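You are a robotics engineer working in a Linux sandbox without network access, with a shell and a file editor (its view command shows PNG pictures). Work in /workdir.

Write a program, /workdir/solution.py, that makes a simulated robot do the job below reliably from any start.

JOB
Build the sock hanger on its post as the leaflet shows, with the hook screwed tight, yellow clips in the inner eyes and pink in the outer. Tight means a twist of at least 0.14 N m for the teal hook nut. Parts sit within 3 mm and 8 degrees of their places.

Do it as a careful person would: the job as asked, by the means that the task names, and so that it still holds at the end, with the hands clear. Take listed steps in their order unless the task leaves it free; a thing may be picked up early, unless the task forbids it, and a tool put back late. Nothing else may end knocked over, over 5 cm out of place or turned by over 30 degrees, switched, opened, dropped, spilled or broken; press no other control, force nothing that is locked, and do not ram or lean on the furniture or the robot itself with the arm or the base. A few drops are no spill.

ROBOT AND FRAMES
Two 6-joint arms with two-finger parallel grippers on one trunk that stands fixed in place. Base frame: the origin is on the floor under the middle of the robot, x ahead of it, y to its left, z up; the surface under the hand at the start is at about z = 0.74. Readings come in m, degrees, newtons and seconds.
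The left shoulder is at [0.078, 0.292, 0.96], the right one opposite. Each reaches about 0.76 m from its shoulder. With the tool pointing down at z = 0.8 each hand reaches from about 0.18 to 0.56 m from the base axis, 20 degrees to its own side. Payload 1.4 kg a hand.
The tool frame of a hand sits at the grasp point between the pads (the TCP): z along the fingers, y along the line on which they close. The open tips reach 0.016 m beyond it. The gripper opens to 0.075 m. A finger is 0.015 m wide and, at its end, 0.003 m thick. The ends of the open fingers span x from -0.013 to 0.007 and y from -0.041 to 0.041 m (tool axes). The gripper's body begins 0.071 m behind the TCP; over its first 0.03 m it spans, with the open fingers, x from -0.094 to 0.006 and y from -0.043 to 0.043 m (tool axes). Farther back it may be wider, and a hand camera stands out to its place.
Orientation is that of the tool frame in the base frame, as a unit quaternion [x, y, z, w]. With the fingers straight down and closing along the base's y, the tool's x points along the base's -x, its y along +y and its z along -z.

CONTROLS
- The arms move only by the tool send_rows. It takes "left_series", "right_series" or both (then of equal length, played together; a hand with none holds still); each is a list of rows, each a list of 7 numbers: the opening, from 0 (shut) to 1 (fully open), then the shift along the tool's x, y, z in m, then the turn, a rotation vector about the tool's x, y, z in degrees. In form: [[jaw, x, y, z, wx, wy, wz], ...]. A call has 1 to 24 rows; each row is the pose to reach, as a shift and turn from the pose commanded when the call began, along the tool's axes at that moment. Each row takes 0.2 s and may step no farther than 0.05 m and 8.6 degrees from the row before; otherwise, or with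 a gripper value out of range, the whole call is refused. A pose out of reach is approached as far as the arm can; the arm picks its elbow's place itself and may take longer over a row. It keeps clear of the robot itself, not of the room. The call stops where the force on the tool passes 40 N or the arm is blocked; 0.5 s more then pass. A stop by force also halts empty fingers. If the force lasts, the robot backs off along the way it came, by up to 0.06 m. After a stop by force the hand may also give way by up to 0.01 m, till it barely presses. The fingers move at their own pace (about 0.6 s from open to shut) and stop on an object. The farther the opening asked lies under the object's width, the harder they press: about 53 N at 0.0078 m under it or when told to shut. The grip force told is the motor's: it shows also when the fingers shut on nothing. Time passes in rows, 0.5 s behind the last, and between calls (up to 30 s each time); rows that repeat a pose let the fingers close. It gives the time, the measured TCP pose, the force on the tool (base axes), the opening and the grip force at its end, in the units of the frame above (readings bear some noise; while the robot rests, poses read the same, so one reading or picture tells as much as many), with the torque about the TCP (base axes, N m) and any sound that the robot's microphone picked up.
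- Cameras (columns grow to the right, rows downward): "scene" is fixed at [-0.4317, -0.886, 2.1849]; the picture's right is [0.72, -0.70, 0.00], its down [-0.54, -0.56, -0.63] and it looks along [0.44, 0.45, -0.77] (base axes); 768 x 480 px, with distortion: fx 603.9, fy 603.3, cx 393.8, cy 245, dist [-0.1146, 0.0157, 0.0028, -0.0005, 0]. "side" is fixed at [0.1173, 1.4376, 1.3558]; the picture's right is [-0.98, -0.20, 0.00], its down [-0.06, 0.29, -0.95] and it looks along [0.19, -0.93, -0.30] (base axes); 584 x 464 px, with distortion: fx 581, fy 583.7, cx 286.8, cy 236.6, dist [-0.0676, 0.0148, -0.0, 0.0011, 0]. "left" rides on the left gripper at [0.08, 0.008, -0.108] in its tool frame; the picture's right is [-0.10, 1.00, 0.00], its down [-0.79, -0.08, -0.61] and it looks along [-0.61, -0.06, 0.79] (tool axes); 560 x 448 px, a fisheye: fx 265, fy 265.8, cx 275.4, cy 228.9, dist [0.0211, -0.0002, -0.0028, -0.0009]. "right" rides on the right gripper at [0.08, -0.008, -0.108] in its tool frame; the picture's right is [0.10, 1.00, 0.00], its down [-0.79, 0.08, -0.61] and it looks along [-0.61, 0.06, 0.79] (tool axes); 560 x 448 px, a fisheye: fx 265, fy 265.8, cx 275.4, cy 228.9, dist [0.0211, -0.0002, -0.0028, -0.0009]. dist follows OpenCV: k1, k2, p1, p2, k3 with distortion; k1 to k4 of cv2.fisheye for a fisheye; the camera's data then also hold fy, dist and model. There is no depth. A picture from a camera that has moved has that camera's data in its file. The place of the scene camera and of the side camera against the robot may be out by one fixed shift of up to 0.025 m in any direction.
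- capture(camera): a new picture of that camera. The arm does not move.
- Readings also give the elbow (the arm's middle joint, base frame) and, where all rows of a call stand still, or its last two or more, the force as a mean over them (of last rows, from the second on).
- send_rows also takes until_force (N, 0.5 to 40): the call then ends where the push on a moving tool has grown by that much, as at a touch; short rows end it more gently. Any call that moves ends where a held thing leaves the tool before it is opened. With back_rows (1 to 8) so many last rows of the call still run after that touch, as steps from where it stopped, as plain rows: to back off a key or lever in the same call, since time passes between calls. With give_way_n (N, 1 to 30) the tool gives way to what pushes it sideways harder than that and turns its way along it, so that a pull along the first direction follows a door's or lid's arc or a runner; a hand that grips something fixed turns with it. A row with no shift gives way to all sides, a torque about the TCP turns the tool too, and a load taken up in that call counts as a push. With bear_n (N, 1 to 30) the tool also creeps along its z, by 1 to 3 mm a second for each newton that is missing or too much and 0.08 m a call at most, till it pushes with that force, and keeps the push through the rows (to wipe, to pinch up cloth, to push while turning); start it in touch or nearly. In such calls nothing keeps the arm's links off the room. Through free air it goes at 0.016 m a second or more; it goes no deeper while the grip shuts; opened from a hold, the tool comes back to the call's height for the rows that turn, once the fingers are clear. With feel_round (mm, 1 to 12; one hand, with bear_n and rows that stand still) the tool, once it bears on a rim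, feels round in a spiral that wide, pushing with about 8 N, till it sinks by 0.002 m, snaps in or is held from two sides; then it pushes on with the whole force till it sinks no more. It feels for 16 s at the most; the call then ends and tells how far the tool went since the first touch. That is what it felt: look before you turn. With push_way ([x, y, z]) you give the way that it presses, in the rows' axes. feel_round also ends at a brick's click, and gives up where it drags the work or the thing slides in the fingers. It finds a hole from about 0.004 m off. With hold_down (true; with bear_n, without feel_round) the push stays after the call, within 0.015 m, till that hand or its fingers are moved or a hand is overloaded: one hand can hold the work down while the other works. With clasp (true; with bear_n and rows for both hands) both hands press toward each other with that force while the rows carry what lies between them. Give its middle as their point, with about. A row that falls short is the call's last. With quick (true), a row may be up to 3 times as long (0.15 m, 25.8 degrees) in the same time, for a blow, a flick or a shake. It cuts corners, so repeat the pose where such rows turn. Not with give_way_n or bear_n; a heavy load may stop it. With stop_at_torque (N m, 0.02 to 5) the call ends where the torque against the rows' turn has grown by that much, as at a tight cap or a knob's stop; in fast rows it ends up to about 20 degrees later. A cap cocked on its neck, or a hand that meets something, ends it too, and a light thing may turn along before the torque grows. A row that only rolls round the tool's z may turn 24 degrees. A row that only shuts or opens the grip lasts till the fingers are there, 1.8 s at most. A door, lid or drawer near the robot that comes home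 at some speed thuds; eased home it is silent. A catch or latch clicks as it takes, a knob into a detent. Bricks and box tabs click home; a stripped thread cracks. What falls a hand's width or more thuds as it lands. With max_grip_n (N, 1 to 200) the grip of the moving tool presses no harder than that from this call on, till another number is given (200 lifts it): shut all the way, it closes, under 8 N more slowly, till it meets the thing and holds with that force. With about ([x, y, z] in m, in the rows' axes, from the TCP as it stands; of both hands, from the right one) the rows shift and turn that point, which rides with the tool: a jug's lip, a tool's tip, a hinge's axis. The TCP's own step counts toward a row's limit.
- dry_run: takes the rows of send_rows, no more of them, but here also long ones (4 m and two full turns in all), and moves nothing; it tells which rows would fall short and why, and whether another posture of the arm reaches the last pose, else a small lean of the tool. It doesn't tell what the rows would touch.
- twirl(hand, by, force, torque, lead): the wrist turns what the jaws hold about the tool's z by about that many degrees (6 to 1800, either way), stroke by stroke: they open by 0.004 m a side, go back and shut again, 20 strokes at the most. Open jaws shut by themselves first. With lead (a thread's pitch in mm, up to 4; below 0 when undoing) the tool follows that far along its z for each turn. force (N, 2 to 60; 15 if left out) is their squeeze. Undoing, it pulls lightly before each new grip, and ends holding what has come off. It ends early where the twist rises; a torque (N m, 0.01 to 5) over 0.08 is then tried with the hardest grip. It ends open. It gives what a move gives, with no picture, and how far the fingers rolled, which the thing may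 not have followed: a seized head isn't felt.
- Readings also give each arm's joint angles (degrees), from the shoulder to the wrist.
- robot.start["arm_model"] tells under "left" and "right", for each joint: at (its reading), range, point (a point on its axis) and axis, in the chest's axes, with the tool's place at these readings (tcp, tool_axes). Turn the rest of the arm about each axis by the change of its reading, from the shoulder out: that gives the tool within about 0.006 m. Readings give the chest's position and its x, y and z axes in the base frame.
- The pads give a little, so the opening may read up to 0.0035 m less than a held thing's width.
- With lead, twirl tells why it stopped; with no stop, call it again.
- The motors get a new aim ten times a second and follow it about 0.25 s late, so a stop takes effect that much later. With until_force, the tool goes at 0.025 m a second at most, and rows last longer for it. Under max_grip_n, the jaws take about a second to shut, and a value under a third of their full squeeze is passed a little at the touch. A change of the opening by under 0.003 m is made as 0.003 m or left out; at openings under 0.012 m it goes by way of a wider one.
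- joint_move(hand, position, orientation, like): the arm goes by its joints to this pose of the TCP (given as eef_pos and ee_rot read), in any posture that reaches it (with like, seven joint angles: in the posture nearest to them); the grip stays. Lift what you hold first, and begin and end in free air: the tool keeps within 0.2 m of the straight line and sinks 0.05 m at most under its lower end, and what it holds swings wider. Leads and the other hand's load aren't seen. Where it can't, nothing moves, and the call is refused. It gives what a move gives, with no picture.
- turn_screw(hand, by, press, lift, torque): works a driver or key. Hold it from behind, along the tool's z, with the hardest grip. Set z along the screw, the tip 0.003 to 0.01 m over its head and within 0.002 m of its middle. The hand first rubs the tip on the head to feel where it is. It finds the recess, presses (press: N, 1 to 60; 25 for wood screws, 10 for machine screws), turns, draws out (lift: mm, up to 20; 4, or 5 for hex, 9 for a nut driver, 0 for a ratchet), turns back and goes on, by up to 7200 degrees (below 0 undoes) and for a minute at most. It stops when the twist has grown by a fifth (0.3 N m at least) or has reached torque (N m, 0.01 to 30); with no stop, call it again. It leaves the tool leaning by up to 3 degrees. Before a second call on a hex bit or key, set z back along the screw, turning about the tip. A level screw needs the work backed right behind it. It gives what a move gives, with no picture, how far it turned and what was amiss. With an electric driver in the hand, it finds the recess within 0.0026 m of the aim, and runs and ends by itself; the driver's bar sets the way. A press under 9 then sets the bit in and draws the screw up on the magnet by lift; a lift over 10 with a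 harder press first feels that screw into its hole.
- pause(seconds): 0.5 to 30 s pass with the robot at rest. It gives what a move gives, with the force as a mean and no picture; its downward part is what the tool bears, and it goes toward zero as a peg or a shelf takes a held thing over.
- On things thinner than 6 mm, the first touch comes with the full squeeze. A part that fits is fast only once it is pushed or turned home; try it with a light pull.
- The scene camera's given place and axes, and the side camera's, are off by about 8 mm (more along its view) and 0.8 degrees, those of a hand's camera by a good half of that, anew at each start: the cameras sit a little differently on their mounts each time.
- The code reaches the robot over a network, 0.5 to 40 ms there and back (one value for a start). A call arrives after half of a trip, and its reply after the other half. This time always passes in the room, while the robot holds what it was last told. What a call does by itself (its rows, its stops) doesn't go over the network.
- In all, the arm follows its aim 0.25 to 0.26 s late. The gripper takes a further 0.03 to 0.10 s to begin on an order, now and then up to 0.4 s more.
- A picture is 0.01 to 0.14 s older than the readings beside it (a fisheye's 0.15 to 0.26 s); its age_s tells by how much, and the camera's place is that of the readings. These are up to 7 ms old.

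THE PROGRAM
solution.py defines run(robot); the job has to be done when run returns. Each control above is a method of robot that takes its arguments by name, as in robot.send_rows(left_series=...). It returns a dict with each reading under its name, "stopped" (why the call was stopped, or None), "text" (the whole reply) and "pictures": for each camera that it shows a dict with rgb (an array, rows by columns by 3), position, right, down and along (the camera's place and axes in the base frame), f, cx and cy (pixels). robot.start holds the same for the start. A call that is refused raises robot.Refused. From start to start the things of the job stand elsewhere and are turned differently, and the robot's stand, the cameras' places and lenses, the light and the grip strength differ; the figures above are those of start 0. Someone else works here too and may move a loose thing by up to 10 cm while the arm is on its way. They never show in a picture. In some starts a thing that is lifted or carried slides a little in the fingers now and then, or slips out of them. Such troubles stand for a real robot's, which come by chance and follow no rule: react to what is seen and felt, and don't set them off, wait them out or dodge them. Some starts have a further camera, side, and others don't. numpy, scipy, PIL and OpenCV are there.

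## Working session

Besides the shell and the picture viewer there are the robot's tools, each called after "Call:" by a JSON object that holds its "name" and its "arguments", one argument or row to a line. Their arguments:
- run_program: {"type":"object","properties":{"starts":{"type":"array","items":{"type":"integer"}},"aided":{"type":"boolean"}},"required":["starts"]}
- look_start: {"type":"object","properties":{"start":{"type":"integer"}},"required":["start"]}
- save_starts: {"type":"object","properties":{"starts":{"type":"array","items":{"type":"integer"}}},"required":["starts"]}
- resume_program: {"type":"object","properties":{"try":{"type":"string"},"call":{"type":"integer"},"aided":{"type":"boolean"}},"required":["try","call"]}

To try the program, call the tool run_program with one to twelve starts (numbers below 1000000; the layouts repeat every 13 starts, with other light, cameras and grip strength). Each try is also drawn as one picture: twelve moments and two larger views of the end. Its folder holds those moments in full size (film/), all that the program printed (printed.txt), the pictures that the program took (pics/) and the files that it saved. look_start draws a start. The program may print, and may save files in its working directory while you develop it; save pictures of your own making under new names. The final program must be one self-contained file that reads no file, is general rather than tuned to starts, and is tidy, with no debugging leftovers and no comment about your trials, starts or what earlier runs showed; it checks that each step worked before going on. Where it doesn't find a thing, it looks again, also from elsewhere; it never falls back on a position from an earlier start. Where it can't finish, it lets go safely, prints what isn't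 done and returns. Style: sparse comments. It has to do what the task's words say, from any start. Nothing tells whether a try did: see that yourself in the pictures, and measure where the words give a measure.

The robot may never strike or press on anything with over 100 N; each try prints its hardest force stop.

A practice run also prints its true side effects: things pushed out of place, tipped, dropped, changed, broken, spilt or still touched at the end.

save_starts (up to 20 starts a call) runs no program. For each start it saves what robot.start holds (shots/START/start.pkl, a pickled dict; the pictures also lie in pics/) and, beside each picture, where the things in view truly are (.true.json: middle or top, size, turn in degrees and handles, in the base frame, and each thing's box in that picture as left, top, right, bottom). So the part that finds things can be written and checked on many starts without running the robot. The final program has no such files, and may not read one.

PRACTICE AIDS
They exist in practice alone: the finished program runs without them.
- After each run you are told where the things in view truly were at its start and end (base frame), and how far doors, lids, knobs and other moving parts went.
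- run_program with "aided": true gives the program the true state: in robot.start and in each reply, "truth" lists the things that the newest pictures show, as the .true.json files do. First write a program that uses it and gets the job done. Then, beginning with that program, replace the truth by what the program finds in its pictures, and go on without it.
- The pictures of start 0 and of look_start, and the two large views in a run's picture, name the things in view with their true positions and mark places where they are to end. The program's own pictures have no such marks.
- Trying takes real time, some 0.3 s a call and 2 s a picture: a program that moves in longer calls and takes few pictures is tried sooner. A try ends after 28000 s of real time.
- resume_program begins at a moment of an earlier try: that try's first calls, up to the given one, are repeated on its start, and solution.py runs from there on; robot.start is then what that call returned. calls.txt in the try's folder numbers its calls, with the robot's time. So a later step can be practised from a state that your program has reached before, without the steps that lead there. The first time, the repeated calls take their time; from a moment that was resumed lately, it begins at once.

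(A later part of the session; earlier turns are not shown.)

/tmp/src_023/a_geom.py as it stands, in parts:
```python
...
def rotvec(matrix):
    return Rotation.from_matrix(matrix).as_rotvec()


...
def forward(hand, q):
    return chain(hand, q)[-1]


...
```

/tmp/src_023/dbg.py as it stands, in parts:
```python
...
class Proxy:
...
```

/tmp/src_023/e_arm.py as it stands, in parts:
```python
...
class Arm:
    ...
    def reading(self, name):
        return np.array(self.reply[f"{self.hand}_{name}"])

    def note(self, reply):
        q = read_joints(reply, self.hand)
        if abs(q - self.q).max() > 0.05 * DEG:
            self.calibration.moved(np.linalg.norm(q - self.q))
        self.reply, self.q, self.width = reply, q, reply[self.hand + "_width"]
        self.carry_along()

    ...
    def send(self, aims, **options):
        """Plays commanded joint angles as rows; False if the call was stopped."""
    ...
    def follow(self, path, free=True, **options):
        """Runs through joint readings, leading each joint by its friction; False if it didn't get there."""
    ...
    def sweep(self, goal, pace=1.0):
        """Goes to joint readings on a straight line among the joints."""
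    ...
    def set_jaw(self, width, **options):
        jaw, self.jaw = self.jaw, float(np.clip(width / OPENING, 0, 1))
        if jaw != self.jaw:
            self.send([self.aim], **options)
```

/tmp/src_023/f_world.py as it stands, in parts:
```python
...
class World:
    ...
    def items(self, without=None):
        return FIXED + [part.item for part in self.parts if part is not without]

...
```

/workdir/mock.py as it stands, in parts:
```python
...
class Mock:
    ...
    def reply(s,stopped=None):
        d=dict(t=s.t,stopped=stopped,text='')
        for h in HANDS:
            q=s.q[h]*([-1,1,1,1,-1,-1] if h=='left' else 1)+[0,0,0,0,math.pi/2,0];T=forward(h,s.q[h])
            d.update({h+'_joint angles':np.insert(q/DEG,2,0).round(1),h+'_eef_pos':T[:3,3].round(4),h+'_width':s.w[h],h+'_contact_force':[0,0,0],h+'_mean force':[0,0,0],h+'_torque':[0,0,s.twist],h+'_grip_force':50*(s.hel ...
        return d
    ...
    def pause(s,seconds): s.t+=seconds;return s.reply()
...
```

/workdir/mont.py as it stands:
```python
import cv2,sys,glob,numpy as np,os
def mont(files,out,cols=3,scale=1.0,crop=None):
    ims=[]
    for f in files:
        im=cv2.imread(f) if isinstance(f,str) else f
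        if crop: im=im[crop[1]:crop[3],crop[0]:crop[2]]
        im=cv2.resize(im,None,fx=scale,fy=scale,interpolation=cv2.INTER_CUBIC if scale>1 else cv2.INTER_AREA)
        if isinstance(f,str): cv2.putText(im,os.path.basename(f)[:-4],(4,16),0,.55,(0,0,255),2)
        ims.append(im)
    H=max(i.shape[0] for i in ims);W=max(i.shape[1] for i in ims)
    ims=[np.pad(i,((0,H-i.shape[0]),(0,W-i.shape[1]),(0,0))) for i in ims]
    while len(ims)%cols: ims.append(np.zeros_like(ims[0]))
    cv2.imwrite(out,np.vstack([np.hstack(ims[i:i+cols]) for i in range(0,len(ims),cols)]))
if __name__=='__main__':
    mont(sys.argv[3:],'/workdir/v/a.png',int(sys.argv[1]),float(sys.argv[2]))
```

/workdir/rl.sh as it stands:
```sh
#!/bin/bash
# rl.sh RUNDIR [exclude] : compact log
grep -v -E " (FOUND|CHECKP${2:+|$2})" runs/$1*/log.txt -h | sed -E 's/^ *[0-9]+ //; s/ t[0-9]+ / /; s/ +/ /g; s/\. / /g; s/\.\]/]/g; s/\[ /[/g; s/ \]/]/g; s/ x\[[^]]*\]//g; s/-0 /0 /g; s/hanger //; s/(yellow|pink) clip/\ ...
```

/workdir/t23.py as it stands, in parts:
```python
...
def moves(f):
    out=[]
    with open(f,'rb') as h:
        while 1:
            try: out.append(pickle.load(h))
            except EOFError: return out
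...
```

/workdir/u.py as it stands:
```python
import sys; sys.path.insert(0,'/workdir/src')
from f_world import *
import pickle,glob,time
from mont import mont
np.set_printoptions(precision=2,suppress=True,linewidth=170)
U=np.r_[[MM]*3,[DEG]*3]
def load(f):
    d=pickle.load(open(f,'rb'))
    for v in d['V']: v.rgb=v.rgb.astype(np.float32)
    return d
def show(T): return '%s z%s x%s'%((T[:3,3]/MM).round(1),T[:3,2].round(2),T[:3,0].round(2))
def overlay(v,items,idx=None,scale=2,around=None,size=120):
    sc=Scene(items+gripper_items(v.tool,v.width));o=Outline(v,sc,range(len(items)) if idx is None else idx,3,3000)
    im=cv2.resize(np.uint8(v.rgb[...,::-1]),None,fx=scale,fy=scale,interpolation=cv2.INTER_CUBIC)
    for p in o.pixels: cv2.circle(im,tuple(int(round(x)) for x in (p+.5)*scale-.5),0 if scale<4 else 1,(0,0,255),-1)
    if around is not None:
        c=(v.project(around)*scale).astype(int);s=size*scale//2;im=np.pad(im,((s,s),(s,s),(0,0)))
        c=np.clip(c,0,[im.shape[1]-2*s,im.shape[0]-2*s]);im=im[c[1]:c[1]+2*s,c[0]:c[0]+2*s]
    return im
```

Call:
{"name": "run_program", "arguments": {
  "starts": [3,7,4,9],
  "aided": true
}}

```text
start 3: the program ran to its end; ended at 439 s after 203 calls; force stops 2, the hardest at 40 N; side effects: hanger board is still touched; picture: runs/023_start3/film.png
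truly, at the start (base frame, m): teal hanger arm middle [0.45, 0.21, 0.764], turned 0.0 degrees; yellow sock clip middle [0.451, -0.363, 0.757], turned 149.0 degrees; pink sock clip middle [0.43, -0.419, 0.794], turned -90.0 degrees; teal hanger arm middle [0.45, 0.153, 0.764], turned 0.0 degrees; yellow sock clip middle [0.43, -0.473, 0.794], turned -90.0 degrees; pink sock clip middle [0.455, -0.523, 0.757], turned 167.0 degrees; teal hanger arm middle [0.45, 0.096, 0.764], turned 0.0 degrees; yellow sock clip middle [0.54, -0.419, 0.794], turned -90.0 degrees; pink sock clip middle [0.564, -0.342, 0.757], turned -15.0 degrees; teal hanger arm middle [0.45, 0.039, 0.764], turned 0.0 degrees; yellow sock clip middle [0.54, -0.527, 0.794], turned -90.0 degrees; pink sock clip middle [0.54, -0.473, 0.794], turned -90.0 degrees; white clamp disc middle [0.59, 0.075, 0.761], turned -90.0 degrees; teal hook nut middle [0.628, 0.169, 0.759], turned -55.0 degrees; hanger hub middle [0.525, -0.16, 0.82], turned -90.0 degrees; brown work board middle [0.505, -0.16, 0.778], turned -90.0 degrees
truly, at the end (base frame, m): teal hanger arm middle [0.451, 0.205, 0.764], turned 1.0 degrees; yellow sock clip middle [0.441, -0.371, 0.794], turned 32.0 degrees; pink sock clip middle [0.442, -0.424, 0.794], turned -90.0 degrees; teal hanger arm middle [0.452, 0.148, 0.764], turned 1.0 degrees; yellow sock clip middle [0.443, -0.478, 0.794], turned -89.0 degrees; pink sock clip middle [0.468, -0.528, 0.757], turned 169.0 degrees; teal hanger arm middle [0.453, 0.091, 0.764], turned 1.0 degrees; yellow sock clip middle [0.552, -0.421, 0.794], turned -89.0 degrees; pink sock clip middle [0.551, -0.368, 0.794], turned 57.0 degrees; teal hanger arm middle [0.454, 0.034, 0.764], turned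 1.0 degrees; yellow sock clip middle [0.553, -0.531, 0.794], turned -114.0 degrees; pink sock clip middle [0.552, -0.477, 0.794], turned -89.0 degrees; white clamp disc middle [0.593, 0.072, 0.761], turned -89.0 degrees; teal hook nut middle [0.63, 0.166, 0.759], turned -55.0 degrees; brown work board middle [0.513, -0.164, 0.778], turned -89.0 degrees; hanger hub middle [0.533, -0.164, 0.82], turned -89.0 degrees

start 7: the program ran to its end; ended at 1193 s after 763 calls; force stops 0; side effects: hanger pink clip is still touched; picture: runs/023_start7/film.png
truly, at the start (base frame, m): teal hanger arm middle [0.4, 0.11, 0.764], turned 0.0 degrees; yellow sock clip middle [0.38, -0.465, 0.794], turned -90.0 degrees; pink sock clip middle [0.38, -0.519, 0.794], turned -90.0 degrees; teal hanger arm middle [0.4, 0.053, 0.764], turned 0.0 degrees; yellow sock clip middle [0.38, -0.573, 0.794], turned -90.0 degrees; pink sock clip middle [0.38, -0.627, 0.794], turned -90.0 degrees; teal hanger arm middle [0.4, -0.004, 0.764], turned 0.0 degrees; yellow sock clip middle [0.49, -0.519, 0.794], turned -90.0 degrees; pink sock clip middle [0.49, -0.465, 0.794], turned -90.0 degrees; teal hanger arm middle [0.4, -0.061, 0.764], turned 0.0 degrees; yellow sock clip middle [0.49, -0.627, 0.794], turned -90.0 degrees; pink sock clip middle [0.49, -0.573, 0.794], turned -90.0 degrees; white clamp disc middle [0.54, -0.025, 0.761], turned -90.0 degrees; teal hook nut middle [0.513, 0.127, 0.759], turned -33.0 degrees; hanger hub middle [0.475, -0.26, 0.82], turned -90.0 degrees; brown work board middle [0.455, -0.26, 0.778], turned -90.0 degrees
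truly, at the end (base frame, m): teal hanger arm middle [0.532, -0.203, 0.822], turned 46.0 degrees; yellow sock clip middle [0.422, -0.313, 0.804], turned 175.0 degrees; pink sock clip middle [0.38, -0.164, 0.804], turned -151.0 degrees; teal hanger arm middle [0.419, -0.316, 0.822], turned -134.0 degrees; yellow sock clip middle [0.423, -0.206, 0.804], turned -113.0 degrees; pink sock clip middle [0.38, -0.355, 0.804], turned 33.0 degrees; teal hanger arm middle [0.419, -0.203, 0.822], turned 135.0 degrees; yellow sock clip middle [0.528, -0.313, 0.804], turned -19.0 degrees; pink sock clip middle [0.49, -0.465, 0.794], turned -90.0 degrees; teal hanger arm middle [0.531, -0.316, 0.822], turned -45.0 degrees; yellow sock clip middle [0.528, -0.207, 0.804], turned -135.0 degrees; pink sock clip middle [0.5, -0.37, 0.802], turned -158.0 degrees; white clamp disc middle [0.475, -0.26, 0.831], turned -137.0 degrees; teal hook nut middle [0.475, -0.26, 0.875], turned 164.0 degrees; hanger hub middle [0.475, -0.26, 0.82], turned -91.0 degrees; brown work board middle [0.455, -0.26, 0.778], turned -90.0 degrees

start 4: the program ran to its end; ended at 1506 s after 921 calls; force stops 0; side effects: none; picture: runs/023_start4/film.png
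truly, at the start (base frame, m): teal hanger arm middle [0.35, 0.21, 0.764], turned 0.0 degrees; yellow sock clip middle [0.33, -0.365, 0.794], turned -90.0 degrees; pink sock clip middle [0.359, -0.417, 0.757], turned 88.0 degrees; teal hanger arm middle [0.35, 0.153, 0.764], turned 0.0 degrees; yellow sock clip middle [0.33, -0.473, 0.794], turned -90.0 degrees; pink sock clip middle [0.33, -0.527, 0.794], turned -90.0 degrees; teal hanger arm middle [0.35, 0.096, 0.764], turned 0.0 degrees; yellow sock clip middle [0.457, -0.423, 0.792], turned -101.0 degrees; pink sock clip middle [0.47, -0.357, 0.757], turned -59.0 degrees; teal hanger arm middle [0.35, 0.039, 0.764], turned 0.0 degrees; yellow sock clip middle [0.44, -0.527, 0.794], turned -90.0 degrees; pink sock clip middle [0.476, -0.473, 0.757], turned 162.0 degrees; white clamp disc middle [0.49, 0.075, 0.761], turned -90.0 degrees; teal hook nut middle [0.567, 0.117, 0.755], turned 102.0 degrees; hanger hub middle [0.425, -0.16, 0.82], turned -90.0 degrees; brown work board middle [0.405, -0.16, 0.778], turned -90.0 degrees
truly, at the end (base frame, m): teal hanger arm middle [0.367, -0.215, 0.822], turned -136.0 degrees; yellow sock clip middle [0.37, -0.211, 0.804], turned 21.0 degrees; pink sock clip middle [0.327, -0.252, 0.804], turned -88.0 degrees; teal hanger arm middle [0.371, -0.101, 0.822], turned 133.0 degrees; yellow sock clip middle [0.374, -0.104, 0.804], turned 87.0 degrees; pink sock clip middle [0.522, -0.067, 0.804], turned -162.0 degrees; teal hanger arm middle [0.48, -0.218, 0.822], turned -46.0 degrees; yellow sock clip middle [0.476, -0.214, 0.804], turned 90.0 degrees; pink sock clip middle [0.518, -0.257, 0.804], turned 167.0 degrees; teal hanger arm middle [0.483, -0.105, 0.822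], turned 44.0 degrees; yellow sock clip middle [0.479, -0.109, 0.804], turned -174.0 degrees; pink sock clip middle [0.333, -0.06, 0.804], turned 121.0 degrees; white clamp disc middle [0.424, -0.16, 0.831], turned -159.0 degrees; teal hook nut middle [0.425, -0.16, 0.875], turned 146.0 degrees; yellow duster middle [0.42, -0.907, 0.979], its own corners [[0.413, -0.806, 0.892], [0.407, -1.0, 0.898], [0.438, -0.996, 0.898], [0.422, -0.807, 0.905]], 8% lying open

start 9: the program ran to its end; ended at 1498 s after 966 calls; force stops 0; side effects: none; picture: runs/023_start9/film.png
truly, at the start (base frame, m): teal hanger arm middle [0.4, 0.21, 0.764], turned 0.0 degrees; yellow sock clip middle [0.38, -0.365, 0.794], turned -90.0 degrees; pink sock clip middle [0.355, -0.422, 0.757], turned -127.0 degrees; teal hanger arm middle [0.4, 0.153, 0.764], turned 0.0 degrees; yellow sock clip middle [0.38, -0.473, 0.794], turned -90.0 degrees; pink sock clip middle [0.38, -0.527, 0.794], turned -90.0 degrees; teal hanger arm middle [0.4, 0.096, 0.764], turned 0.0 degrees; yellow sock clip middle [0.454, -0.409, 0.757], turned 50.0 degrees; pink sock clip middle [0.49, -0.365, 0.794], turned -90.0 degrees; teal hanger arm middle [0.4, 0.039, 0.764], turned 0.0 degrees; yellow sock clip middle [0.49, -0.527, 0.794], turned -90.0 degrees; pink sock clip middle [0.49, -0.473, 0.794], turned -90.0 degrees; white clamp disc middle [0.54, 0.075, 0.761], turned -90.0 degrees; teal hook nut middle [0.52, 0.222, 0.759], turned 121.0 degrees; hanger hub middle [0.475, -0.16, 0.82], turned -90.0 degrees; brown work board middle [0.455, -0.16, 0.778], turned -90.0 degrees
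truly, at the end (base frame, m): teal hanger arm middle [0.419, -0.103, 0.822], turned 135.0 degrees; yellow sock clip middle [0.422, -0.107, 0.804], turned 70.0 degrees; pink sock clip middle [0.571, -0.066, 0.804], turned 151.0 degrees; teal hanger arm middle [0.416, -0.213, 0.822], turned -138.0 degrees; yellow sock clip middle [0.42, -0.21, 0.804], turned 24.0 degrees; pink sock clip middle [0.375, -0.25, 0.804], turned -54.0 degrees; teal hanger arm middle [0.532, -0.104, 0.822], turned 45.0 degrees; yellow sock clip middle [0.527, -0.214, 0.804], turned 47.0 degrees; pink sock clip middle [0.38, -0.064, 0.804], turned -41.0 degrees; teal hanger arm middle [0.531, -0.217, 0.822], turned -45.0 degrees; yellow sock clip middle [0.528, -0.108, 0.804], turned -151.0 degrees; pink sock clip middle [0.57, -0.256, 0.804], turned 56.0 degrees; white clamp disc middle [0.475, -0.16, 0.831], turned -81.0 degrees; teal hook nut middle [0.475, -0.16, 0.875], turned -108.0 degrees; yellow duster middle [0.47, -0.883, 0.979], its own corners [[0.471, -0.781, 0.893], [0.448, -0.975, 0.896], [0.48, -0.976, 0.899], [0.479, -0.782, 0.902]], 8% lying open
```

```bash
cd /workdir; for s in 3 7 4 9; do echo == $s; ./rl.sh 023_start$s "look|confirm|TRUTH|twist|grip|line|seat|board" | grep -n -E "MISHAP|SLID|BOARD|STOPPED|ENOUGH|PRINT|SOUND|Trace|Error" | head -30; done
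```

```text
== 3
6:c141 MISHAP the hand was stopped: None
8:c149 MISHAP the hand was stopped: None
9:c150 BOARD MOVED [0 0 -6] 0.0
10:c150 STOPPED stopped in row 5 (right hand): the force on the tool passed its limit at 40 N (the readings are from after the stop);
11:c151 BOARD MOVED [0 0 4] 0.0
12:c152 BOARD MOVED [0 0 2] 0.0
14:c162 MISHAP the hand was stopped: None
16:c172 BOARD MOVED [4 -2 0] 0.0
17:c173 MISHAP the hand was stopped: None
18:c174 BOARD MOVED [3 -1 0] 1.0
19:c174 STOPPED stopped in row 5 (right hand): the force on the tool passed its limit at 40 N (the readings are from after the stop);
21:c186 MISHAP the hand was stopped: None
23:c201 BOARD MOVED [1 -1 -1] 1.0
24:c202 MISHAP the pink was not caught
25:c203 ENOUGH
== 7
3:c77 BOARD MOVED [1 0 -2] 0.0
4:c79 BOARD MOVED [-1 0 2] 0.0
15:c422 MISHAP the yellow was not caught
17:c436 MISHAP the yellow was not caught
19:c460 SLID [-1.1 0.1 0.8 -1.7 -8.3 -0.1]
20:c466 BOARD MOVED [0 0 -3] 0.0
21:c468 BOARD MOVED [0 0 3] 0.0
22:c476 BOARD MOVED [0 0 -4] 0.0
23:c478 BOARD MOVED [0 0 4] 0.0
24:c483 BOARD MOVED [0 0 -4] 0.0
25:c485 BOARD MOVED [0 0 4] 0.0
26:c490 BOARD MOVED [0 0 -5] 0.0
27:c492 BOARD MOVED [0 0 5] 0.0
28:c492 MISHAP the yellow did not go in
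30:c553 MISHAP the yellow is not where it was
37:c730 SLID [-0.7 -0.3 -1.5 -2.2 -12.3 -0.2]
38:c731 MISHAP the pink did not go in
40:c762 MISHAP no clear way for the hand
41:c763 ENOUGH
== 4
3:c136 MISHAP the yellow is not where it was
5:c147 MISHAP the pink is not where it was
7:c189 SLID [-0.3 -0.2 1.8 0.3 2.1 -0.6]
9:c207 MISHAP the hand was stopped: None
13:c278 SLID [1.8 -0.8 0.3 -2.9 -12.7 -3.9]
27:c700 BOARD MOVED [0 0 -2] 0.0
28:c701 BOARD MOVED [0 0 2] 0.0
31:c735 MISHAP the yellow was not caught
37:c921 PRINT The sock is built.
== 9
2:c47 MISHAP the hand was stopped: None
3:c55 SLID [-0.7 0 0.3 0.2 -3 0.2]
4:c65 SLID [-0.2 -0.1 -0.5 -0.3 -2.3 -0.4]
5:c68 SLID [0.5 -0.2 -0.3 0.2 0.8 0.3]
6:c69 BOARD MOVED [0 0 -2] 0.0
7:c70 SLID [0.3 0.2 -0.1 -0.6 0.9 -0.8]
8:c72 BOARD MOVED [0 0 2] 0.0
10:c92 SLID [1 0.7 3.9 -0.5 5.8 -1.2]
17:c224 BOARD MOVED [0 0 -2] 0.0
18:c226 BOARD MOVED [0 0 2] 0.0
20:c247 MISHAP the arm was not caught
26:c360 BOARD MOVED [-1 0 -4] 0.0
27:c363 BOARD MOVED [1 0 4] 0.0
31:c545 BOARD MOVED [0 0 -3] 0.0
32:c546 BOARD MOVED [0 0 3] 0.0
36:c615 MISHAP the arm is not where it was
37:c643 STOPPED stopped in row 6 (right hand): the arm was blocked; the commanded pose is now the measured one
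38:c645 STOPPED stopped in row 5 (right hand): the arm was blocked (forearm on something outside); the commanded pose is now the meas
39:c647 STOPPED stopped in row 5 (right hand): the arm was blocked; the commanded pose is now the measured one
41:c666 BOARD MOVED [0 0 -2] 0.0
42:c668 BOARD MOVED [0 0 2] 0.0
43:c676 MISHAP the arm is not where it was
45:c725 MISHAP the arm is not where it was
49:c849 BOARD MOVED [0 0 -2] 0.0
50:c851 BOARD MOVED [0 0 2] 0.0
54:c966 PRINT The sock is built.
```

```bash
cd /workdir; ./rl.sh 023_start3 "look|confirm|TRUTH|twist|line|board" | cut -c1-140; cat mv.py; python3 mv.py 023_start3 130 175
```

```text
c37 STEP yellow [-62.4 -183.4 759.5] z[0.53 0.84 0.13] right at [-57 -174 770] tilt 12 head 58 c9.9 [-95 -205 817] z[0 0 1]
c46 grip 20.1 of 21.2 miss [0.6 0.7 -0.4]
c63 seat [0.7 -0.2 1.4 -0.6 0.3 -0.2] [-3.8 2.4 5.6]
c66 STEP pink [33.8 -203.8 759.9] z[-0.25 -0.96 0.12] right at [45 -161 766] tilt 3 head 72 c4.0 None
c76 grip 9.9 of 9.8 miss [-0.1 -0.2 -0.4]
c88 STEP pink [-136.9 -26.4 762.5] z[-0.61 -0.79 0.03] right at [-141 -32 773] tilt 8 head 52 c15.7 [-125 -64.2 759.2] z[0 0.99 0.
c95 grip 20.1 of 21.2 miss [0.1 0.1 0.6]
c103 seat [-1.2 -0.7 0.4 -0.2 0.4 -0.2] [-1 0.5 3.8]
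c106 STEP pink [-126.4 -64.9 760.2] z[0.01 0.99 0.13] right at [-126 -54 770] tilt 13 head 90 c8.6 [15 -205 817] z[0 0 1]
c113 grip 20.1 of 21.2 miss [0 0.9 -0]
c134 seat [1 0.7 0.6 0 -0.4 0.2] [-0.6 -0.1 2.4]
c137 STEP pink [-64.3 -341 759.7] z[0.23 0.97 0.12] right at [-60 -334 770] tilt 19 head -100 c4.2 None
c141 MISHAP the hand was stopped: None
c146 STEP pink [-64.3 -341.2 759.7] z[0.24 0.96 0.14] right at [-60 -335 771] tilt 19 head -97 c6.9 None
c149 MISHAP the hand was stopped: None
c150 BOARD MOVED [0 0 -6] 0.0
c150 STOPPED stopped in row 5 (right hand): the force on the tool passed its limit at 40 N (the readings are from after the stop);
c151 BOARD MOVED [0 0 4] 0.0
c152 BOARD MOVED [0 0 2] 0.0
c158 STEP pink [-64.5 -341.4 759.4] z[0.24 0.96 0.12] right at [-61 -332 769] tilt 15 head 83 c5.7 None
c162 MISHAP the hand was stopped: None
c169 STEP pink [-64.6 -341.2 759.3] z[0.24 0.96 0.13] right at [-65 -360 769] tilt 20 head -97 c7.2 None
c172 BOARD MOVED [4 -2 0] 0.0
c173 MISHAP the hand was stopped: None
c174 BOARD MOVED [3 -1 0] 1.0
c174 STOPPED stopped in row 5 (right hand): the force on the tool passed its limit at 40 N (the readings are from after the stop);
c183 STEP pink [-62.2 -341.7 759.5] z[0.25 0.96 0.14] right at [-59 -332 770] tilt 18 head 93 c8.8 None
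c186 MISHAP the hand was stopped: None
c192 STEP pink [-62.2 -342 758.9] z[0.25 0.96 0.11] right at [-62 -355 768] tilt 15 head 80 c6.5 None
c201 BOARD MOVED [1 -1 -1] 1.0
c202 grip 0.0 of 12.2 miss [0.6 -4.3 -17]
c202 MISHAP the pink was not caught
c203 ENOUGH
"""mv.py RUN c0 c1: recorded moves"""
from u import *
R=glob.glob('/workdir/runs/%s*'%sys.argv[1])[0];f=open(R+'/moves.pkl','rb');np.set_printoptions(precision=1)
try:
    while 1:
        c,h,start,path,before,aim,q,lead,way,free=pickle.load(f)
        if int(sys.argv[2])<=c<=int(sys.argv[3]): print(c,h[0],len(path),'from',(start/DEG).round(),'to',(path[-1]/DEG).round(),'miss',(q-path[-1])/DEG,(forward(h,path[-1])[:3,3]).round(2).tolist())
except EOFError: pass
130 r 3 from [  4.  28. 136. -55.  37.  18.] to [  4.  26. 136. -53.  37.  18.] miss [ 0.2 -0.1 -0.3  0.2 -0.1 -0.1] [0.52, -0.36, 0.87]
131 r 3 from [  4.  26. 136. -53.  36.  18.] to [  3.  28. 136. -55.  37.  18.] miss [ 0.1 -0.  -0.3  0.7  0.2  0.3] [0.52, -0.36, 0.86]
133 r 3 from [  3.  28. 136. -55.  37.  19.] to [  4.  32. 136. -58.  37.  18.] miss [ 0.  -0.2 -0.  -0.1 -0.2 -0.2] [0.52, -0.36, 0.85]
136 r 4 from [  4.  32. 136. -59.  36.  18.] to [  7.  26. 141. -58.  39.  20.] miss [ 0.1  0.2 -0.3  0.3  0.2  0.1] [0.5, -0.34, 0.86]
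139 r 5 from [  7.  26. 141. -57.  39.  20.] to [  7.   9. 137. -36.  39.  20.] miss [-0.2  0.1 -0.2  0.4 -0.1 -0.1] [0.5, -0.34, 0.94]
140 r 16 from [  7.   9. 137. -36.  39.  20.] to [-25.  60.  38.  86.  17.  77.] miss [ 0.  -0.5  1.3 -8.7 -0.1  0. ] [0.49, -0.51, 0.88]
142 r 4 from [-25.  59.  39.  77.  17.  78.] to [-32.  47.  63.  68.   5.  72.] miss [ 0.2  0.5 -1.1  0.8 -0.1  0.3] [0.47, -0.52, 0.87]
145 r 23 from [-32.  47.  63.  68.   5.  72.] to [-22.  46.  65.  67.   5. -74.] miss [ 0.1 -0.3  0.6 -0.7 -0.2 -0.1] [0.46, -0.52, 0.87]
148 r 23 from [-22.  46.  65.  67.   4. -74.] to [-26.  67.  31.  86.  14.  74.] miss [  0.5  -0.9   0.6 -12.1  -0.8  -0.1] [0.49, -0.51, 0.84]
153 r 27 from [-25.  69.  28.  72.  12.  73.] to [ -13.   40.   80.   60.   19. -100.] miss [ 0.1  0.2 -0.1 -0.1  0.1 -0.1] [0.47, -0.49, 0.88]
157 r 29 from [ -13.   40.   79.   60.   19. -100.] to [-23.  34.  80.  57.  16.  85.] miss [ 0.  -0.2  0.7 -0.6 -0.2 -0.2] [0.47, -0.48, 0.89]
161 r 28 from [-23.  34.  81.  56.  16.  86.] to [ -9.  54.  46.  86.  11. -88.] miss [-0.   0.1 -0.5 -7.1  0.1 -0.1] [0.5, -0.44, 0.9]
164 r 27 from [ -9.  55.  45.  78.  11. -88.] to [-31.  51.  54.  75.   5.  77.] miss [-0.  -0.3  1.2 -0.7 -0.  -0.1] [0.47, -0.52, 0.88]
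168 r 24 from [-31.  50.  55.  75.   5.  77.] to [-19.  46.  65.  68.  10. -73.] miss [ 0.   0.   0.3 -0.   0.1  0. ] [0.47, -0.51, 0.88]
171 r 4 from [-19.  46.  66.  68.  10. -73.] to [-19.  45.  55.  79.  10. -73.] miss [-0.  -0.5  0.9 -0.6 -0.1  0.1] [0.46, -0.51, 0.93]
172 r 23 from [-19.  44.  56.  78.  10. -73.] to [-28.  68.  31.  86.  16.  71.] miss [  0.3   0.1  -1.9 -12.5  -0.5  -3.4] [0.48, -0.54, 0.84]
```

View /workdir/runs/023_start3/film.png

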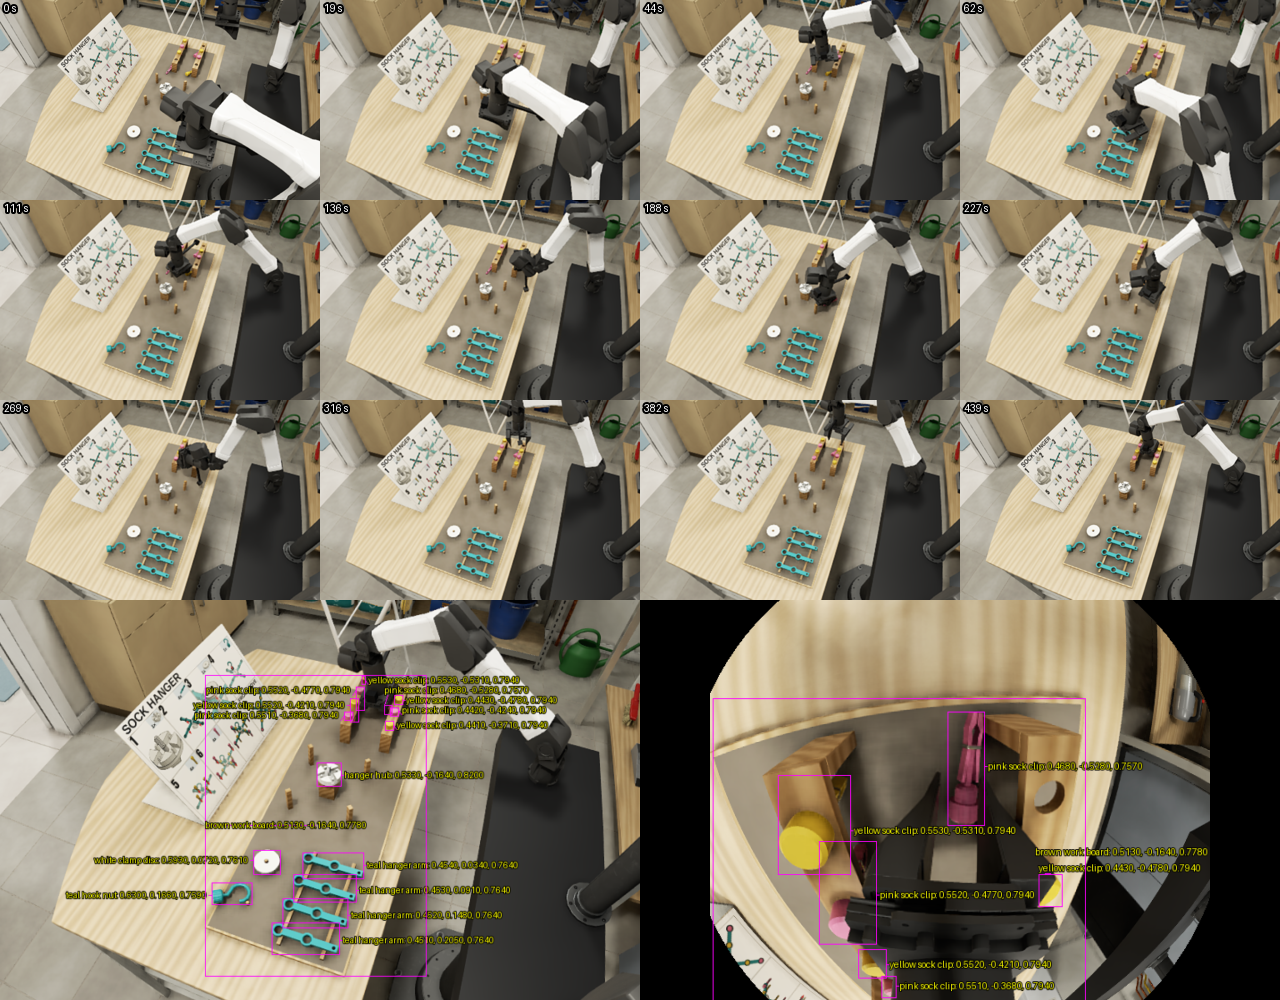

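```bash
cd /workdir; grep -A14 -E "^--- (140|148|161) " runs/023_start3/replies.txt | cut -c1-600 | grep -v -E "^left|^chest"; python3 -c "
import pickle
s=pickle.load(open('shots/3/start.pkl','rb'))
for j in s['arm_model']['right']['joints'] if 'joints' in s['arm_model']['right'] else s['arm_model']['right'].items(): print(j)
"
```

```text
--- 140 send_rows {} 
 t: 275.0
right_eef_pos: [0.5179, -0.5202, 0.8752]
right_ee_rot: [0.774, 0.615, -0.111, 0.1]
right_contact_force: [-10.2, 4.9, -4.2]
right_torque: [-0.24, -0.5, 0.02]
right_width: 0.0281
--
--- 148 send_rows {} 
 t: 299.0
right_eef_pos: [0.5434, -0.5309, 0.848]
right_ee_rot: [0.761, 0.635, -0.075, 0.113]
right_contact_force: [-11.2, 6.5, -2.5]
right_torque: [-0.33, -0.77, 0.08]
right_width: 0.0281
--
--- 161 send_rows {} 
 t: 335.9
right_eef_pos: [0.5346, -0.4468, 0.9029]
right_ee_rot: [-0.637, 0.765, -0.072, -0.061]
right_contact_force: [-7.4, 0.0, -3.0]
right_torque: [-0.11, -0.55, -0.02]
right_width: 0.0279
('at', [-26.05, 6.28, 0.0, 88.83, 85.46, 90.95, -25.99])
('range', [[-148.0, 173.0], [-88.0, 118.0], [0.0, 0.0], [2.0, 175.0], [-88.0, 88.0], [2.0, 178.0], [-118.0, 118.0]])
('point', [[0.06, -0.3, -0.0409], [0.078, -0.3088, 0.0], [0.078, -0.3088, 0.0], [0.1039, -0.3214, 0.2624], [0.328, -0.4309, 0.3003], [0.3628, -0.448, 0.226], [0.3267, -0.431, 0.1911]])
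('axis', [[0.0, 0.0, 1.0], [0.4391, 0.8984, 0.0], [0.0, 0.0, 0.0], [0.4391, 0.8984, 0.0], [0.4391, 0.8984, 0.0], [-0.8984, 0.4391, 0.01], [-0.0162, -0.0105, -0.9998]])
('slides', [False, False, False, False, False, False, False])
('tcp', [0.2806, -0.4323, 0.0608])
('tool_axes', [[-0.9999, 0.001, 0.0162], [0.0008, 0.9999, -0.0105], [-0.0162, -0.0105, -0.9998]])
```

```bash
cd /workdir; grep -A34 -E "^--- (140) " runs/023_start3/replies.txt | cut -c1-900 | grep -v -E "^left|^chest" | head -30; grep -h -i -E "short|reach|limit" runs/023_*/replies.txt | sed -E 's/[0-9.]+/N/g' | sort | uniq -c | sort -rn | head -20 | cut -c1-400
```

```text
--- 140 send_rows {} 
 t: 275.0
right_eef_pos: [0.5179, -0.5202, 0.8752]
right_ee_rot: [0.774, 0.615, -0.111, 0.1]
right_contact_force: [-10.2, 4.9, -4.2]
right_torque: [-0.24, -0.5, 0.02]
right_width: 0.0281
right_grip_force: 0.1
right_joint angles: [-25.0, 59.1, 0.0, 38.9, 77.3, 106.6, 77.5]
right_elbow: [0.2843, -0.4038, 1.0949]
right joints allow a turn about the tool's z of: [30.0, 0.0]
--- 141 joint_move {'hand': 'right', 'position': [0.5179000362123661, -0.5202109056000834, 0.8752015566177476], 'like': [-25.0, 59.1, 0.0, 38.9, 77.3, 106.6, 77.5], 'orientation': [0.7746119189319555, 0.6144634561967587, -0.11139859703481278, 0.10000694288879838]} 
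 t: 275.8
right_eef_pos: [0.5198, -0.5201, 0.8746]
right_ee_rot: [0.775, 0.614, -0.11, 0.102]
right_contact_force: [-6.7, 3.3, -2.3]
right_torque: [0.0, -0.04, 0.05]
      2 stopped in row N (right hand): the force on the tool passed its limit at N N (the readings are from after the stop); the commanded pose is now the measured one
      1 right hand out of reach, approached as far as the arm can: row N (row N: the arm would meet the robot's body; short by N m and N degrees)
```

```bash
cd /workdir; cat > t41.py <<'E'
"""joint extremes reached and misses over all recorded moves"""
from u import *
rows=[]
for R in sorted(glob.glob('/workdir/runs/02[123]*')):
    if not os.path.exists(R+'/moves.pkl'): continue
    f=open(R+'/moves.pkl','rb')
    try:
        while 1:
            c,h,start,path,before,aim,q,lead,way,free=pickle.load(f)
            m=(q-path[-1])/DEG
            if (free and abs(m).max()>2) or path[-1][3]>76*DEG and abs(start-path[-1]).max()>3*DEG and free: rows.append((path[-1][3],R[-10:],c,h[0],(path[-1]/DEG).round(),m.round(1),(forward(h,path[-1])[:3,3]).round(2).tolist()))
    except EOFError: pass
for r in rows:
    if abs(r[5]).max()>2 or r[0]>80*DEG: print(*r[1:])
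E
sed -i '1a import os' t41.py; python3 t41.py | cut -c1-150 | head -70
```

```text
022_start0 1 r [-29.  24.  73.  82.   1. -29.] [-0.2  0.6 -0.4  0.3  0.1  0.1] [0.35, -0.49, 0.99]
022_start0 182 l [-8. 68. 46. 85.  6. -8.] [-0.  -0.4  0.5 -0.1 -0.1  0.2] [0.45, 0.22, 0.8]
022_start0 184 l [-8. 68. 50. 81.  7. -8.] [-0.  -0.  -0.   0.1 -0.4  0.1] [0.44, 0.22, 0.79]
022_start0 188 l [-8. 65. 53. 82.  7. -8.] [ 0.1  0.5  0.3 -0.3 -0.1 -0. ] [0.43, 0.22, 0.8]
022_start0 389 r [ 39.  28.  65.  84.  -0. -49.] [-0.3  0.4 -0.6  0.5  0.2 -0.2] [0.37, -0.09, 1.0]
022_start0 442 r [-50.   6.  81.  84.  -0.  -0.] [-0.  -0.   0.2  0.2  0.  -0.3] [0.24, -0.52, 1.05]
022_start0 501 l [-25.  55.  38.  85.  15. -91.] [-0.  -0.6  1.4 -1.   0.  -0.1] [0.47, 0.02, 0.93]
022_start0 522 l [-69.  65.  55.  -6.  -3.  -1.] [ 0.1  1.2 -0.1 -2.3  0.2  0. ] [0.32, -0.35, 0.86]
022_start0 523 l [-69.  66.  55.  -7.  -3.  -0.] [-0.1 -0.   0.8 -2.4 -0.2 -0.1] [0.32, -0.35, 0.85]
022_start0 586 r [-50.   6.  81.  84.  -0.  -0.] [-0.1 -0.  -0.2 -0.1  0.1 -0. ] [0.24, -0.52, 1.05]
022_start0 701 l [-42.  69.  20.  86. -13.  92.] [ 0.  -0.   0.8 -0.   0.   0.1] [0.51, 0.01, 0.89]
022_start0 712 l [-66.  66.  54.  -5.   9.   5.] [ 0.   0.7  0.6 -2.2  0.2 -0. ] [0.32, -0.35, 0.86]
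022_start0 725 l [-69.  65.  57.  -8.  -2.  -1.] [ 0.  -1.7 -0.7 -3.5  0.1  0.1] [0.32, -0.35, 0.85]
022_start0 750 r [-35.  32. 116.  18. -11.  12.] [-0.5 -2.4 -0.4  3.3 -0.5 -0.6] [0.38, -0.47, 0.77]
022_start0 765 r [-30.  28. 121.  13.   5.  37.] [ 0.1 -2.2  0.4  2.1 -0.1 -0.2] [0.38, -0.47, 0.77]
022_start0 780 r [-25.  23. 148. -38.   7.  -6.] [ 0.1 -2.2  0.6  0.4 -0.6 -0.5] [0.38, -0.48, 0.78]
022_start0 923 l [-42.  23. 137.  16. -14. 105.] [-0.6 -1.5 -0.   2.2 -0.4 -0.2] [0.33, 0.17, 0.77]
022_start0 929 l [-77.  61.  30.  19. -39. -13.] [ 0.2  2.  -3.9  1.5  0.   0. ] [0.31, -0.34, 1.03]
022_start0 934 l [ -18.   42.   52.   86.   14. -101.] [ 0.2  0.1  0.4 -0.2  0.1  0.3] [0.46, 0.08, 0.97]
022_start0 945 l [-43.  57.  46.  80.  -7.  74.] [ 0.   0.2 -0.3  0.2 -0.1  0.1] [0.44, 0.03, 0.87]
022_start0 1060 l [-44.  63.  27.  86. -14. 101.] [ 0.1  0.2  2.4 -1.2  0.   0.1] [0.49, -0.01, 0.92]
022_start0 1076 l [-11.  67.  26.  86.  22. -98.] [-0.   0.3  0.4 -0.4  0.   0.1] [0.55, 0.09, 0.9]
022_start0 1138 l [-69.  59.  73. -25.  -2.   0.] [ 0.   0.5  0.1 -2.2  0.  -0.2] [0.31, -0.33, 0.86]
022_start0 1198 l [-41.  50.  46.  81.  -9.  98.] [ 0.1  1.  -0.5  0.4  0.2  0. ] [0.48, 0.03, 0.94]
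022_start0 1278 l [-17.  64.  35.  80.  16. -91.] [-0.  -0.3  0.6 -0.2  0.  -0.2] [0.52, 0.07, 0.88]
022_start0 1298 l [-71.  59.  67. -12.  -8.  -2.] [ 0.1  0.5  0.1 -2.3  0.1  0.1] [0.3, -0.33, 0.86]
022_start0 1418 l [-70.  57.  70. -11.  -7.  -3.] [ 0.1  0.9  0.5 -2.7  0.5  0. ] [0.3, -0.32, 0.86]
022_start0 1421 l [-78.  55.  68.  -9. -13.  -6.] [ 3.6  0.1  0.2 -0.1 -4.3  2.2] [0.23, -0.35, 0.88]
022_start0 1505 r [-41.  15.  76.  85.  -0.  -6.] [-0.   0.1 -0.1  0.1 -0.   0.1] [0.29, -0.51, 1.03]
022_start0 1507 r [48. 34. 55. 86. -1. -7.] [ 0.2  0.3 -0.6  0.1 -0.3  0.1] [0.32, -0.01, 1.0]
022_start0 1586 r [ 16.  59.  20.  86. -59. -93.] [  0.   -2.1   3.6 -11.8   0.2   0. ] [0.54, -0.04, 1.01]
022_start0 1588 r [ 16.  61.  19.  81. -59. -93.] [-0.  -1.3  8.  -8.  -0.1 -0.1] [0.55, -0.04, 1.01]
022_start0 1769 r [ 13.  56.  68.  49. -71. -92.] [-0.8 -2.9 -0.9  1.6 -5.6  0.3] [0.51, -0.05, 0.86]
022_start0 1825 r [  10.   60.   41.   84.  -72. -103.] [-0.1 -0.7  0.7 -3.9 -0.   0.5] [0.53, -0.07, 0.94]
22_start10 65 r [ 16. -35. 157.  32.   3. -22.] [ -5.2  16.2 -12.8   7.1   0.3  37.4] [0.24, -0.27, 0.87]
22_start10 67 r [ 17. -33. 154.  33.   6.   6.] [ -6.   14.2 -10.7   5.8  -3.1   9.4] [0.24, -0.26, 0.87]
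22_start10 69 r [  8. -27. 151.  33.  -4. -16.] [ 2.7  7.8 -7.2  5.8  6.7 31.5] [0.25, -0.27, 0.87]
22_start10 71 r [-14. -16. 146.  35. -21.  -5.] [24.5 -3.3 -1.8  3.5 24.2 21.1] [0.26, -0.29, 0.87]
22_start10 124 r [-49.  38.  84.  58.   3.  66.] [-0.5 -3.1 -2.3  2.5 -0.5 -0.6] [0.35, -0.58, 0.85]
22_start10 458 r [-22.  41.  69.  86. -46.  57.] [ 0.2  0.2 -0.3  0.3 -0.   0. ] [0.46, -0.3, 0.98]
22_start10 609 r [ 16.  23.  74.  82.  -2. -14.] [-0.  -0.2  0.3 -0.2 -0.  -0.1] [0.38, -0.21, 0.99]
22_start10 619 r [-35.  43.  56.  81.  -0.  98.] [-0.1  0.1 -0.1 -0.1 -0.1  0. ] [0.46, -0.52, 0.93]
22_start10 654 r [-6. 42. 76. 62.  4. 75.] [-0.3 -3.6 -2.5  3.5 -0.4 -0.2] [0.49, -0.32, 0.85]
22_start10 740 r [  6.  42.  55.  80.  -5. -94.] [-0.  -0.4  0.4 -0.3 -0.2 -0.1] [0.52, -0.28, 0.94]
22_start10 743 r [  6.  44.  46.  86.  -5. -93.] [-0.   0.1  0.5 -0.3 -0.1 -0.1] [0.53, -0.28, 0.97]
22_start10 795 r [ 34.  52.  92.  39.  52. -84.] [ 0.4 -1.  -0.7  2.8  3.3  0.5] [0.48, -0.2, 0.81]
22_start10 998 r [ -8.  11. 147. -11.  57.  54.] [ 0.  -2.3 -1.8 -2.   8.8 -1.4] [0.35, -0.46, 0.84]
22_start10 1020 r [-50.   6.  81.  84.  -0.   0.] [0.  0.2 0.1 0.  0.  0.1] [0.24, -0.52, 1.05]
22_start10 1084 r [-61.  21. 148. -41. -63. -35.] [-0.6 -2.8 -0.8 -6.  -5.7  1.1] [0.34, -0.53, 0.84]
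22_start10 1109 r [ 29.  79.  19.  82. -15.  93.] [-0.  -0.6  1.5 -0.9 -0.   0. ] [0.48, 0.03, 0.82]
22_start10 1381 r [ -5.  13. 147. -12.  62.  54.] [ 0.5 -2.6 -1.3 -1.6  7.2 -1.5] [0.35, -0.45, 0.84]
22_start10 1426 r [ -5.  14. 147. -16.  62.  52.] [ 0.1 -2.7 -0.9 -4.1  8.4 -1.4] [0.35, -0.46, 0.84]
22_start10 1505 r [ 42.  47.  55.  80.  12. -78.] [-0.   0.6 -0.1 -0.   0.  -0.1] [0.45, -0.06, 0.92]
22_start10 1575 r [-11.  38.  55.  86.   1.  95.] [-0.1  0.2  0.  -0.  -0.  -0. ] [0.5, -0.34, 0.97]
22_start10 1608 r [ 0. 40. 57. 85. -4. 27.] [-0.1  0.3 -0.4  0.2 -0.1 -0.1] [0.45, -0.27, 0.95]
22_start10 1624 r [-18.  37.  61.  82.  -1. -92.] [ 0.1  0.2 -0.1 -0.  -0.   0.1] [0.46, -0.47, 0.95]
22_start10 1625 r [ 29.  17.  73.  86.  -2. -36.] [ 0.1 -0.   0.2 -0.  -0.3  0.1] [0.35, -0.16, 1.03]
22_start10 1644 r [-29.  53.  45.  82.   0. -94.] [ 0.   0.   0.2 -0.3  0.   0. ] [0.46, -0.58, 0.9]
22_start10 1743 r [-0. 51. 37. 86. -1. 96.] [ 0.   0.4 -0.8  0.6 -0.1  0. ] [0.56, -0.26, 0.96]
22_start10 1780 r [  -2.   50.   47.   84.   -1. -101.] [ 0.1 -0.2  0.3 -0.4 -0.4  0.2] [0.53, -0.35, 0.91]
22_start10 1784 r [  -3.   51.   47.   85.   -3. -102.] [-0.1  0.2 -0.4  0.1 -0.1 -0.2] [0.53, -0.36, 0.91]
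22_start10 1785 r [  -3.   50.   50.   82.   -3. -102.] [-0.   0.1 -0.2  0.1  0.1 -0.1] [0.53, -0.36, 0.9]
22_start10 1789 r [-9. 53. 41. 85.  8. 81.] [-0.   0.4 -0.9  1.   0.2 -0.1] [0.53, -0.36, 0.91]
22_start10 1791 r [-12.  47.  53.  80.   0. 104.] [ 0.   0.2  0.1 -0.1  0.2  0.1] [0.53, -0.36, 0.92]
22_start10 1806 r [ 12.  19.  73.  86.  -3. -98.] [ 0.1  0.1 -0.1  0.2 -0.   0.3] [0.43, -0.26, 1.02]
022_start3 52 r [  7.  44.  59.  81.  11. -47.] [ 0.1  0.1  0.5 -0.3  0.  -0.1] [0.47, -0.31, 0.92]
022_start3 139 r [-10.  67.  20.  86.  18.  96.] [  0.2  -1.8   6.3 -18.7   0.2   0.1] [0.59, -0.41, 0.89]
022_start3 141 r [-17.  58.  42.  69.  -6.  77.] [ 0.   2.9 -1.3  1.6  0.2  0.1] [0.58, -0.4, 0.88]
022_start3 151 r [-11.  73.  29.  74.   7.  95.] [ 0.4 -0.6 -4.5 -2.1 -0.4  0.1] [0.6, -0.38, 0.8]
022_start3 159 r [  5.  59.  44.  71.  23. -97.] [ 0.1 -1.1  2.4 -1.  -0.2  0. ] [0.59, -0.36, 0.89]
```

```bash
cd /workdir; cat > solution.py <<'E'
import sys; sys.path.insert(0,'/workdir/src')
from j_build import *
def run(robot):
    a=Arm(Proxy(robot),'right');l=Arm(robot,'left');l.sweep(PARKED['left'])
    def p(t): log(t,(a.q/DEG).round(1),'aim',(a.aim/DEG).round(1),a.reading('contact_force'),a.reading('torque')*100,[x for x in a.reply['text'].split('\n') if 'reach' in x or 'short' in x or 'allow' in x])
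    def go(q):
        q=np.radians(q);n=20;a.follow(a.q+(q-a.q)*np.linspace(0,1,n)[1:,None],free=False);p('go')
    a.sweep(PARKED['right'])
    a.set_jaw(.028)
    go([-25,50,48,70,17,0]);go([-25,50,48,86,17,0]);go([-25,50,48,70,17,77]);go([-25,50,48,86,17,77])
    go([-25,46,65,67,5,-74]);go([-25,60,38,86,17,77])
    a.note(robot.pause(seconds=2));p('pause')
    a.send([a.aim]*5);p('again')
    T=inv(forward('right',a.aim))@forward('right',np.radians([-25,60,38,80,17,77]))
    log(robot.dry_run(right_series=[[a.jaw,*T[:3,3],*(rotvec(T[:3,:3])/DEG)]])['text'])
    go([-25,60,38,70,17,77]);go([-25,60,38,86,17,77])
    go([-25,60,38,70,17,40]);go([-25,60,38,86,17,40])
    go([-25,60,38,70,0,77]);go([-25,60,38,86,0,77])
    go([-25,60,38,70,-17,77]);go([-25,60,38,86,-17,77])
E
```

```text
(no output)
```

Call:
{"name": "run_program", "arguments": {
  "starts": [3],
  "aided": true
}}

```text
start 3: the program ran to its end; ended at 75 s after 20 calls; force stops 0; side effects: none; picture: runs/024_start3/film.png
truly, at the start (base frame, m): teal hanger arm middle [0.45, 0.21, 0.764], turned 0.0 degrees; yellow sock clip middle [0.451, -0.363, 0.757], turned 149.0 degrees; pink sock clip middle [0.43, -0.419, 0.794], turned -90.0 degrees; teal hanger arm middle [0.45, 0.153, 0.764], turned 0.0 degrees; yellow sock clip middle [0.43, -0.473, 0.794], turned -90.0 degrees; pink sock clip middle [0.455, -0.523, 0.757], turned 167.0 degrees; teal hanger arm middle [0.45, 0.096, 0.764], turned 0.0 degrees; yellow sock clip middle [0.54, -0.419, 0.794], turned -90.0 degrees; pink sock clip middle [0.564, -0.342, 0.757], turned -15.0 degrees; teal hanger arm middle [0.45, 0.039, 0.764], turned 0.0 degrees; yellow sock clip middle [0.54, -0.527, 0.794], turned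 -90.0 degrees; pink sock clip middle [0.54, -0.473, 0.794], turned -90.0 degrees; white clamp disc middle [0.59, 0.075, 0.761], turned -90.0 degrees; teal hook nut middle [0.628, 0.169, 0.759], turned -55.0 degrees; hanger hub middle [0.525, -0.16, 0.82], turned -90.0 degrees; brown work board middle [0.505, -0.16, 0.778], turned -90.0 degrees
truly, at the end (base frame, m): teal hanger arm middle [0.45, 0.21, 0.764], turned 0.0 degrees; yellow sock clip middle [0.451, -0.363, 0.757], turned 149.0 degrees; pink sock clip middle [0.43, -0.419, 0.794], turned -90.0 degrees; teal hanger arm middle [0.45, 0.153, 0.764], turned 0.0 degrees; yellow sock clip middle [0.43, -0.473, 0.794], turned -90.0 degrees; pink sock clip middle [0.455, -0.523, 0.757], turned 167.0 degrees; teal hanger arm middle [0.45, 0.096, 0.764], turned 0.0 degrees; yellow sock clip middle [0.54, -0.419, 0.794], turned -90.0 degrees; pink sock clip middle [0.564, -0.342, 0.757], turned -15.0 degrees; teal hanger arm middle [0.45, 0.039, 0.764], turned 0.0 degrees; yellow sock clip middle [0.54, -0.527, 0.794], turned -90.0 degrees; pink sock clip middle [0.54, -0.473, 0.794], turned -90.0 degrees; white clamp disc middle [0.59, 0.075, 0.761], turned -90.0 degrees; teal hook nut middle [0.628, 0.169, 0.759], turned -55.0 degrees; hanger hub middle [0.525, -0.16, 0.82], turned -90.0 degrees; brown work board middle [0.505, -0.16, 0.778], turned -90.0 degrees
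```

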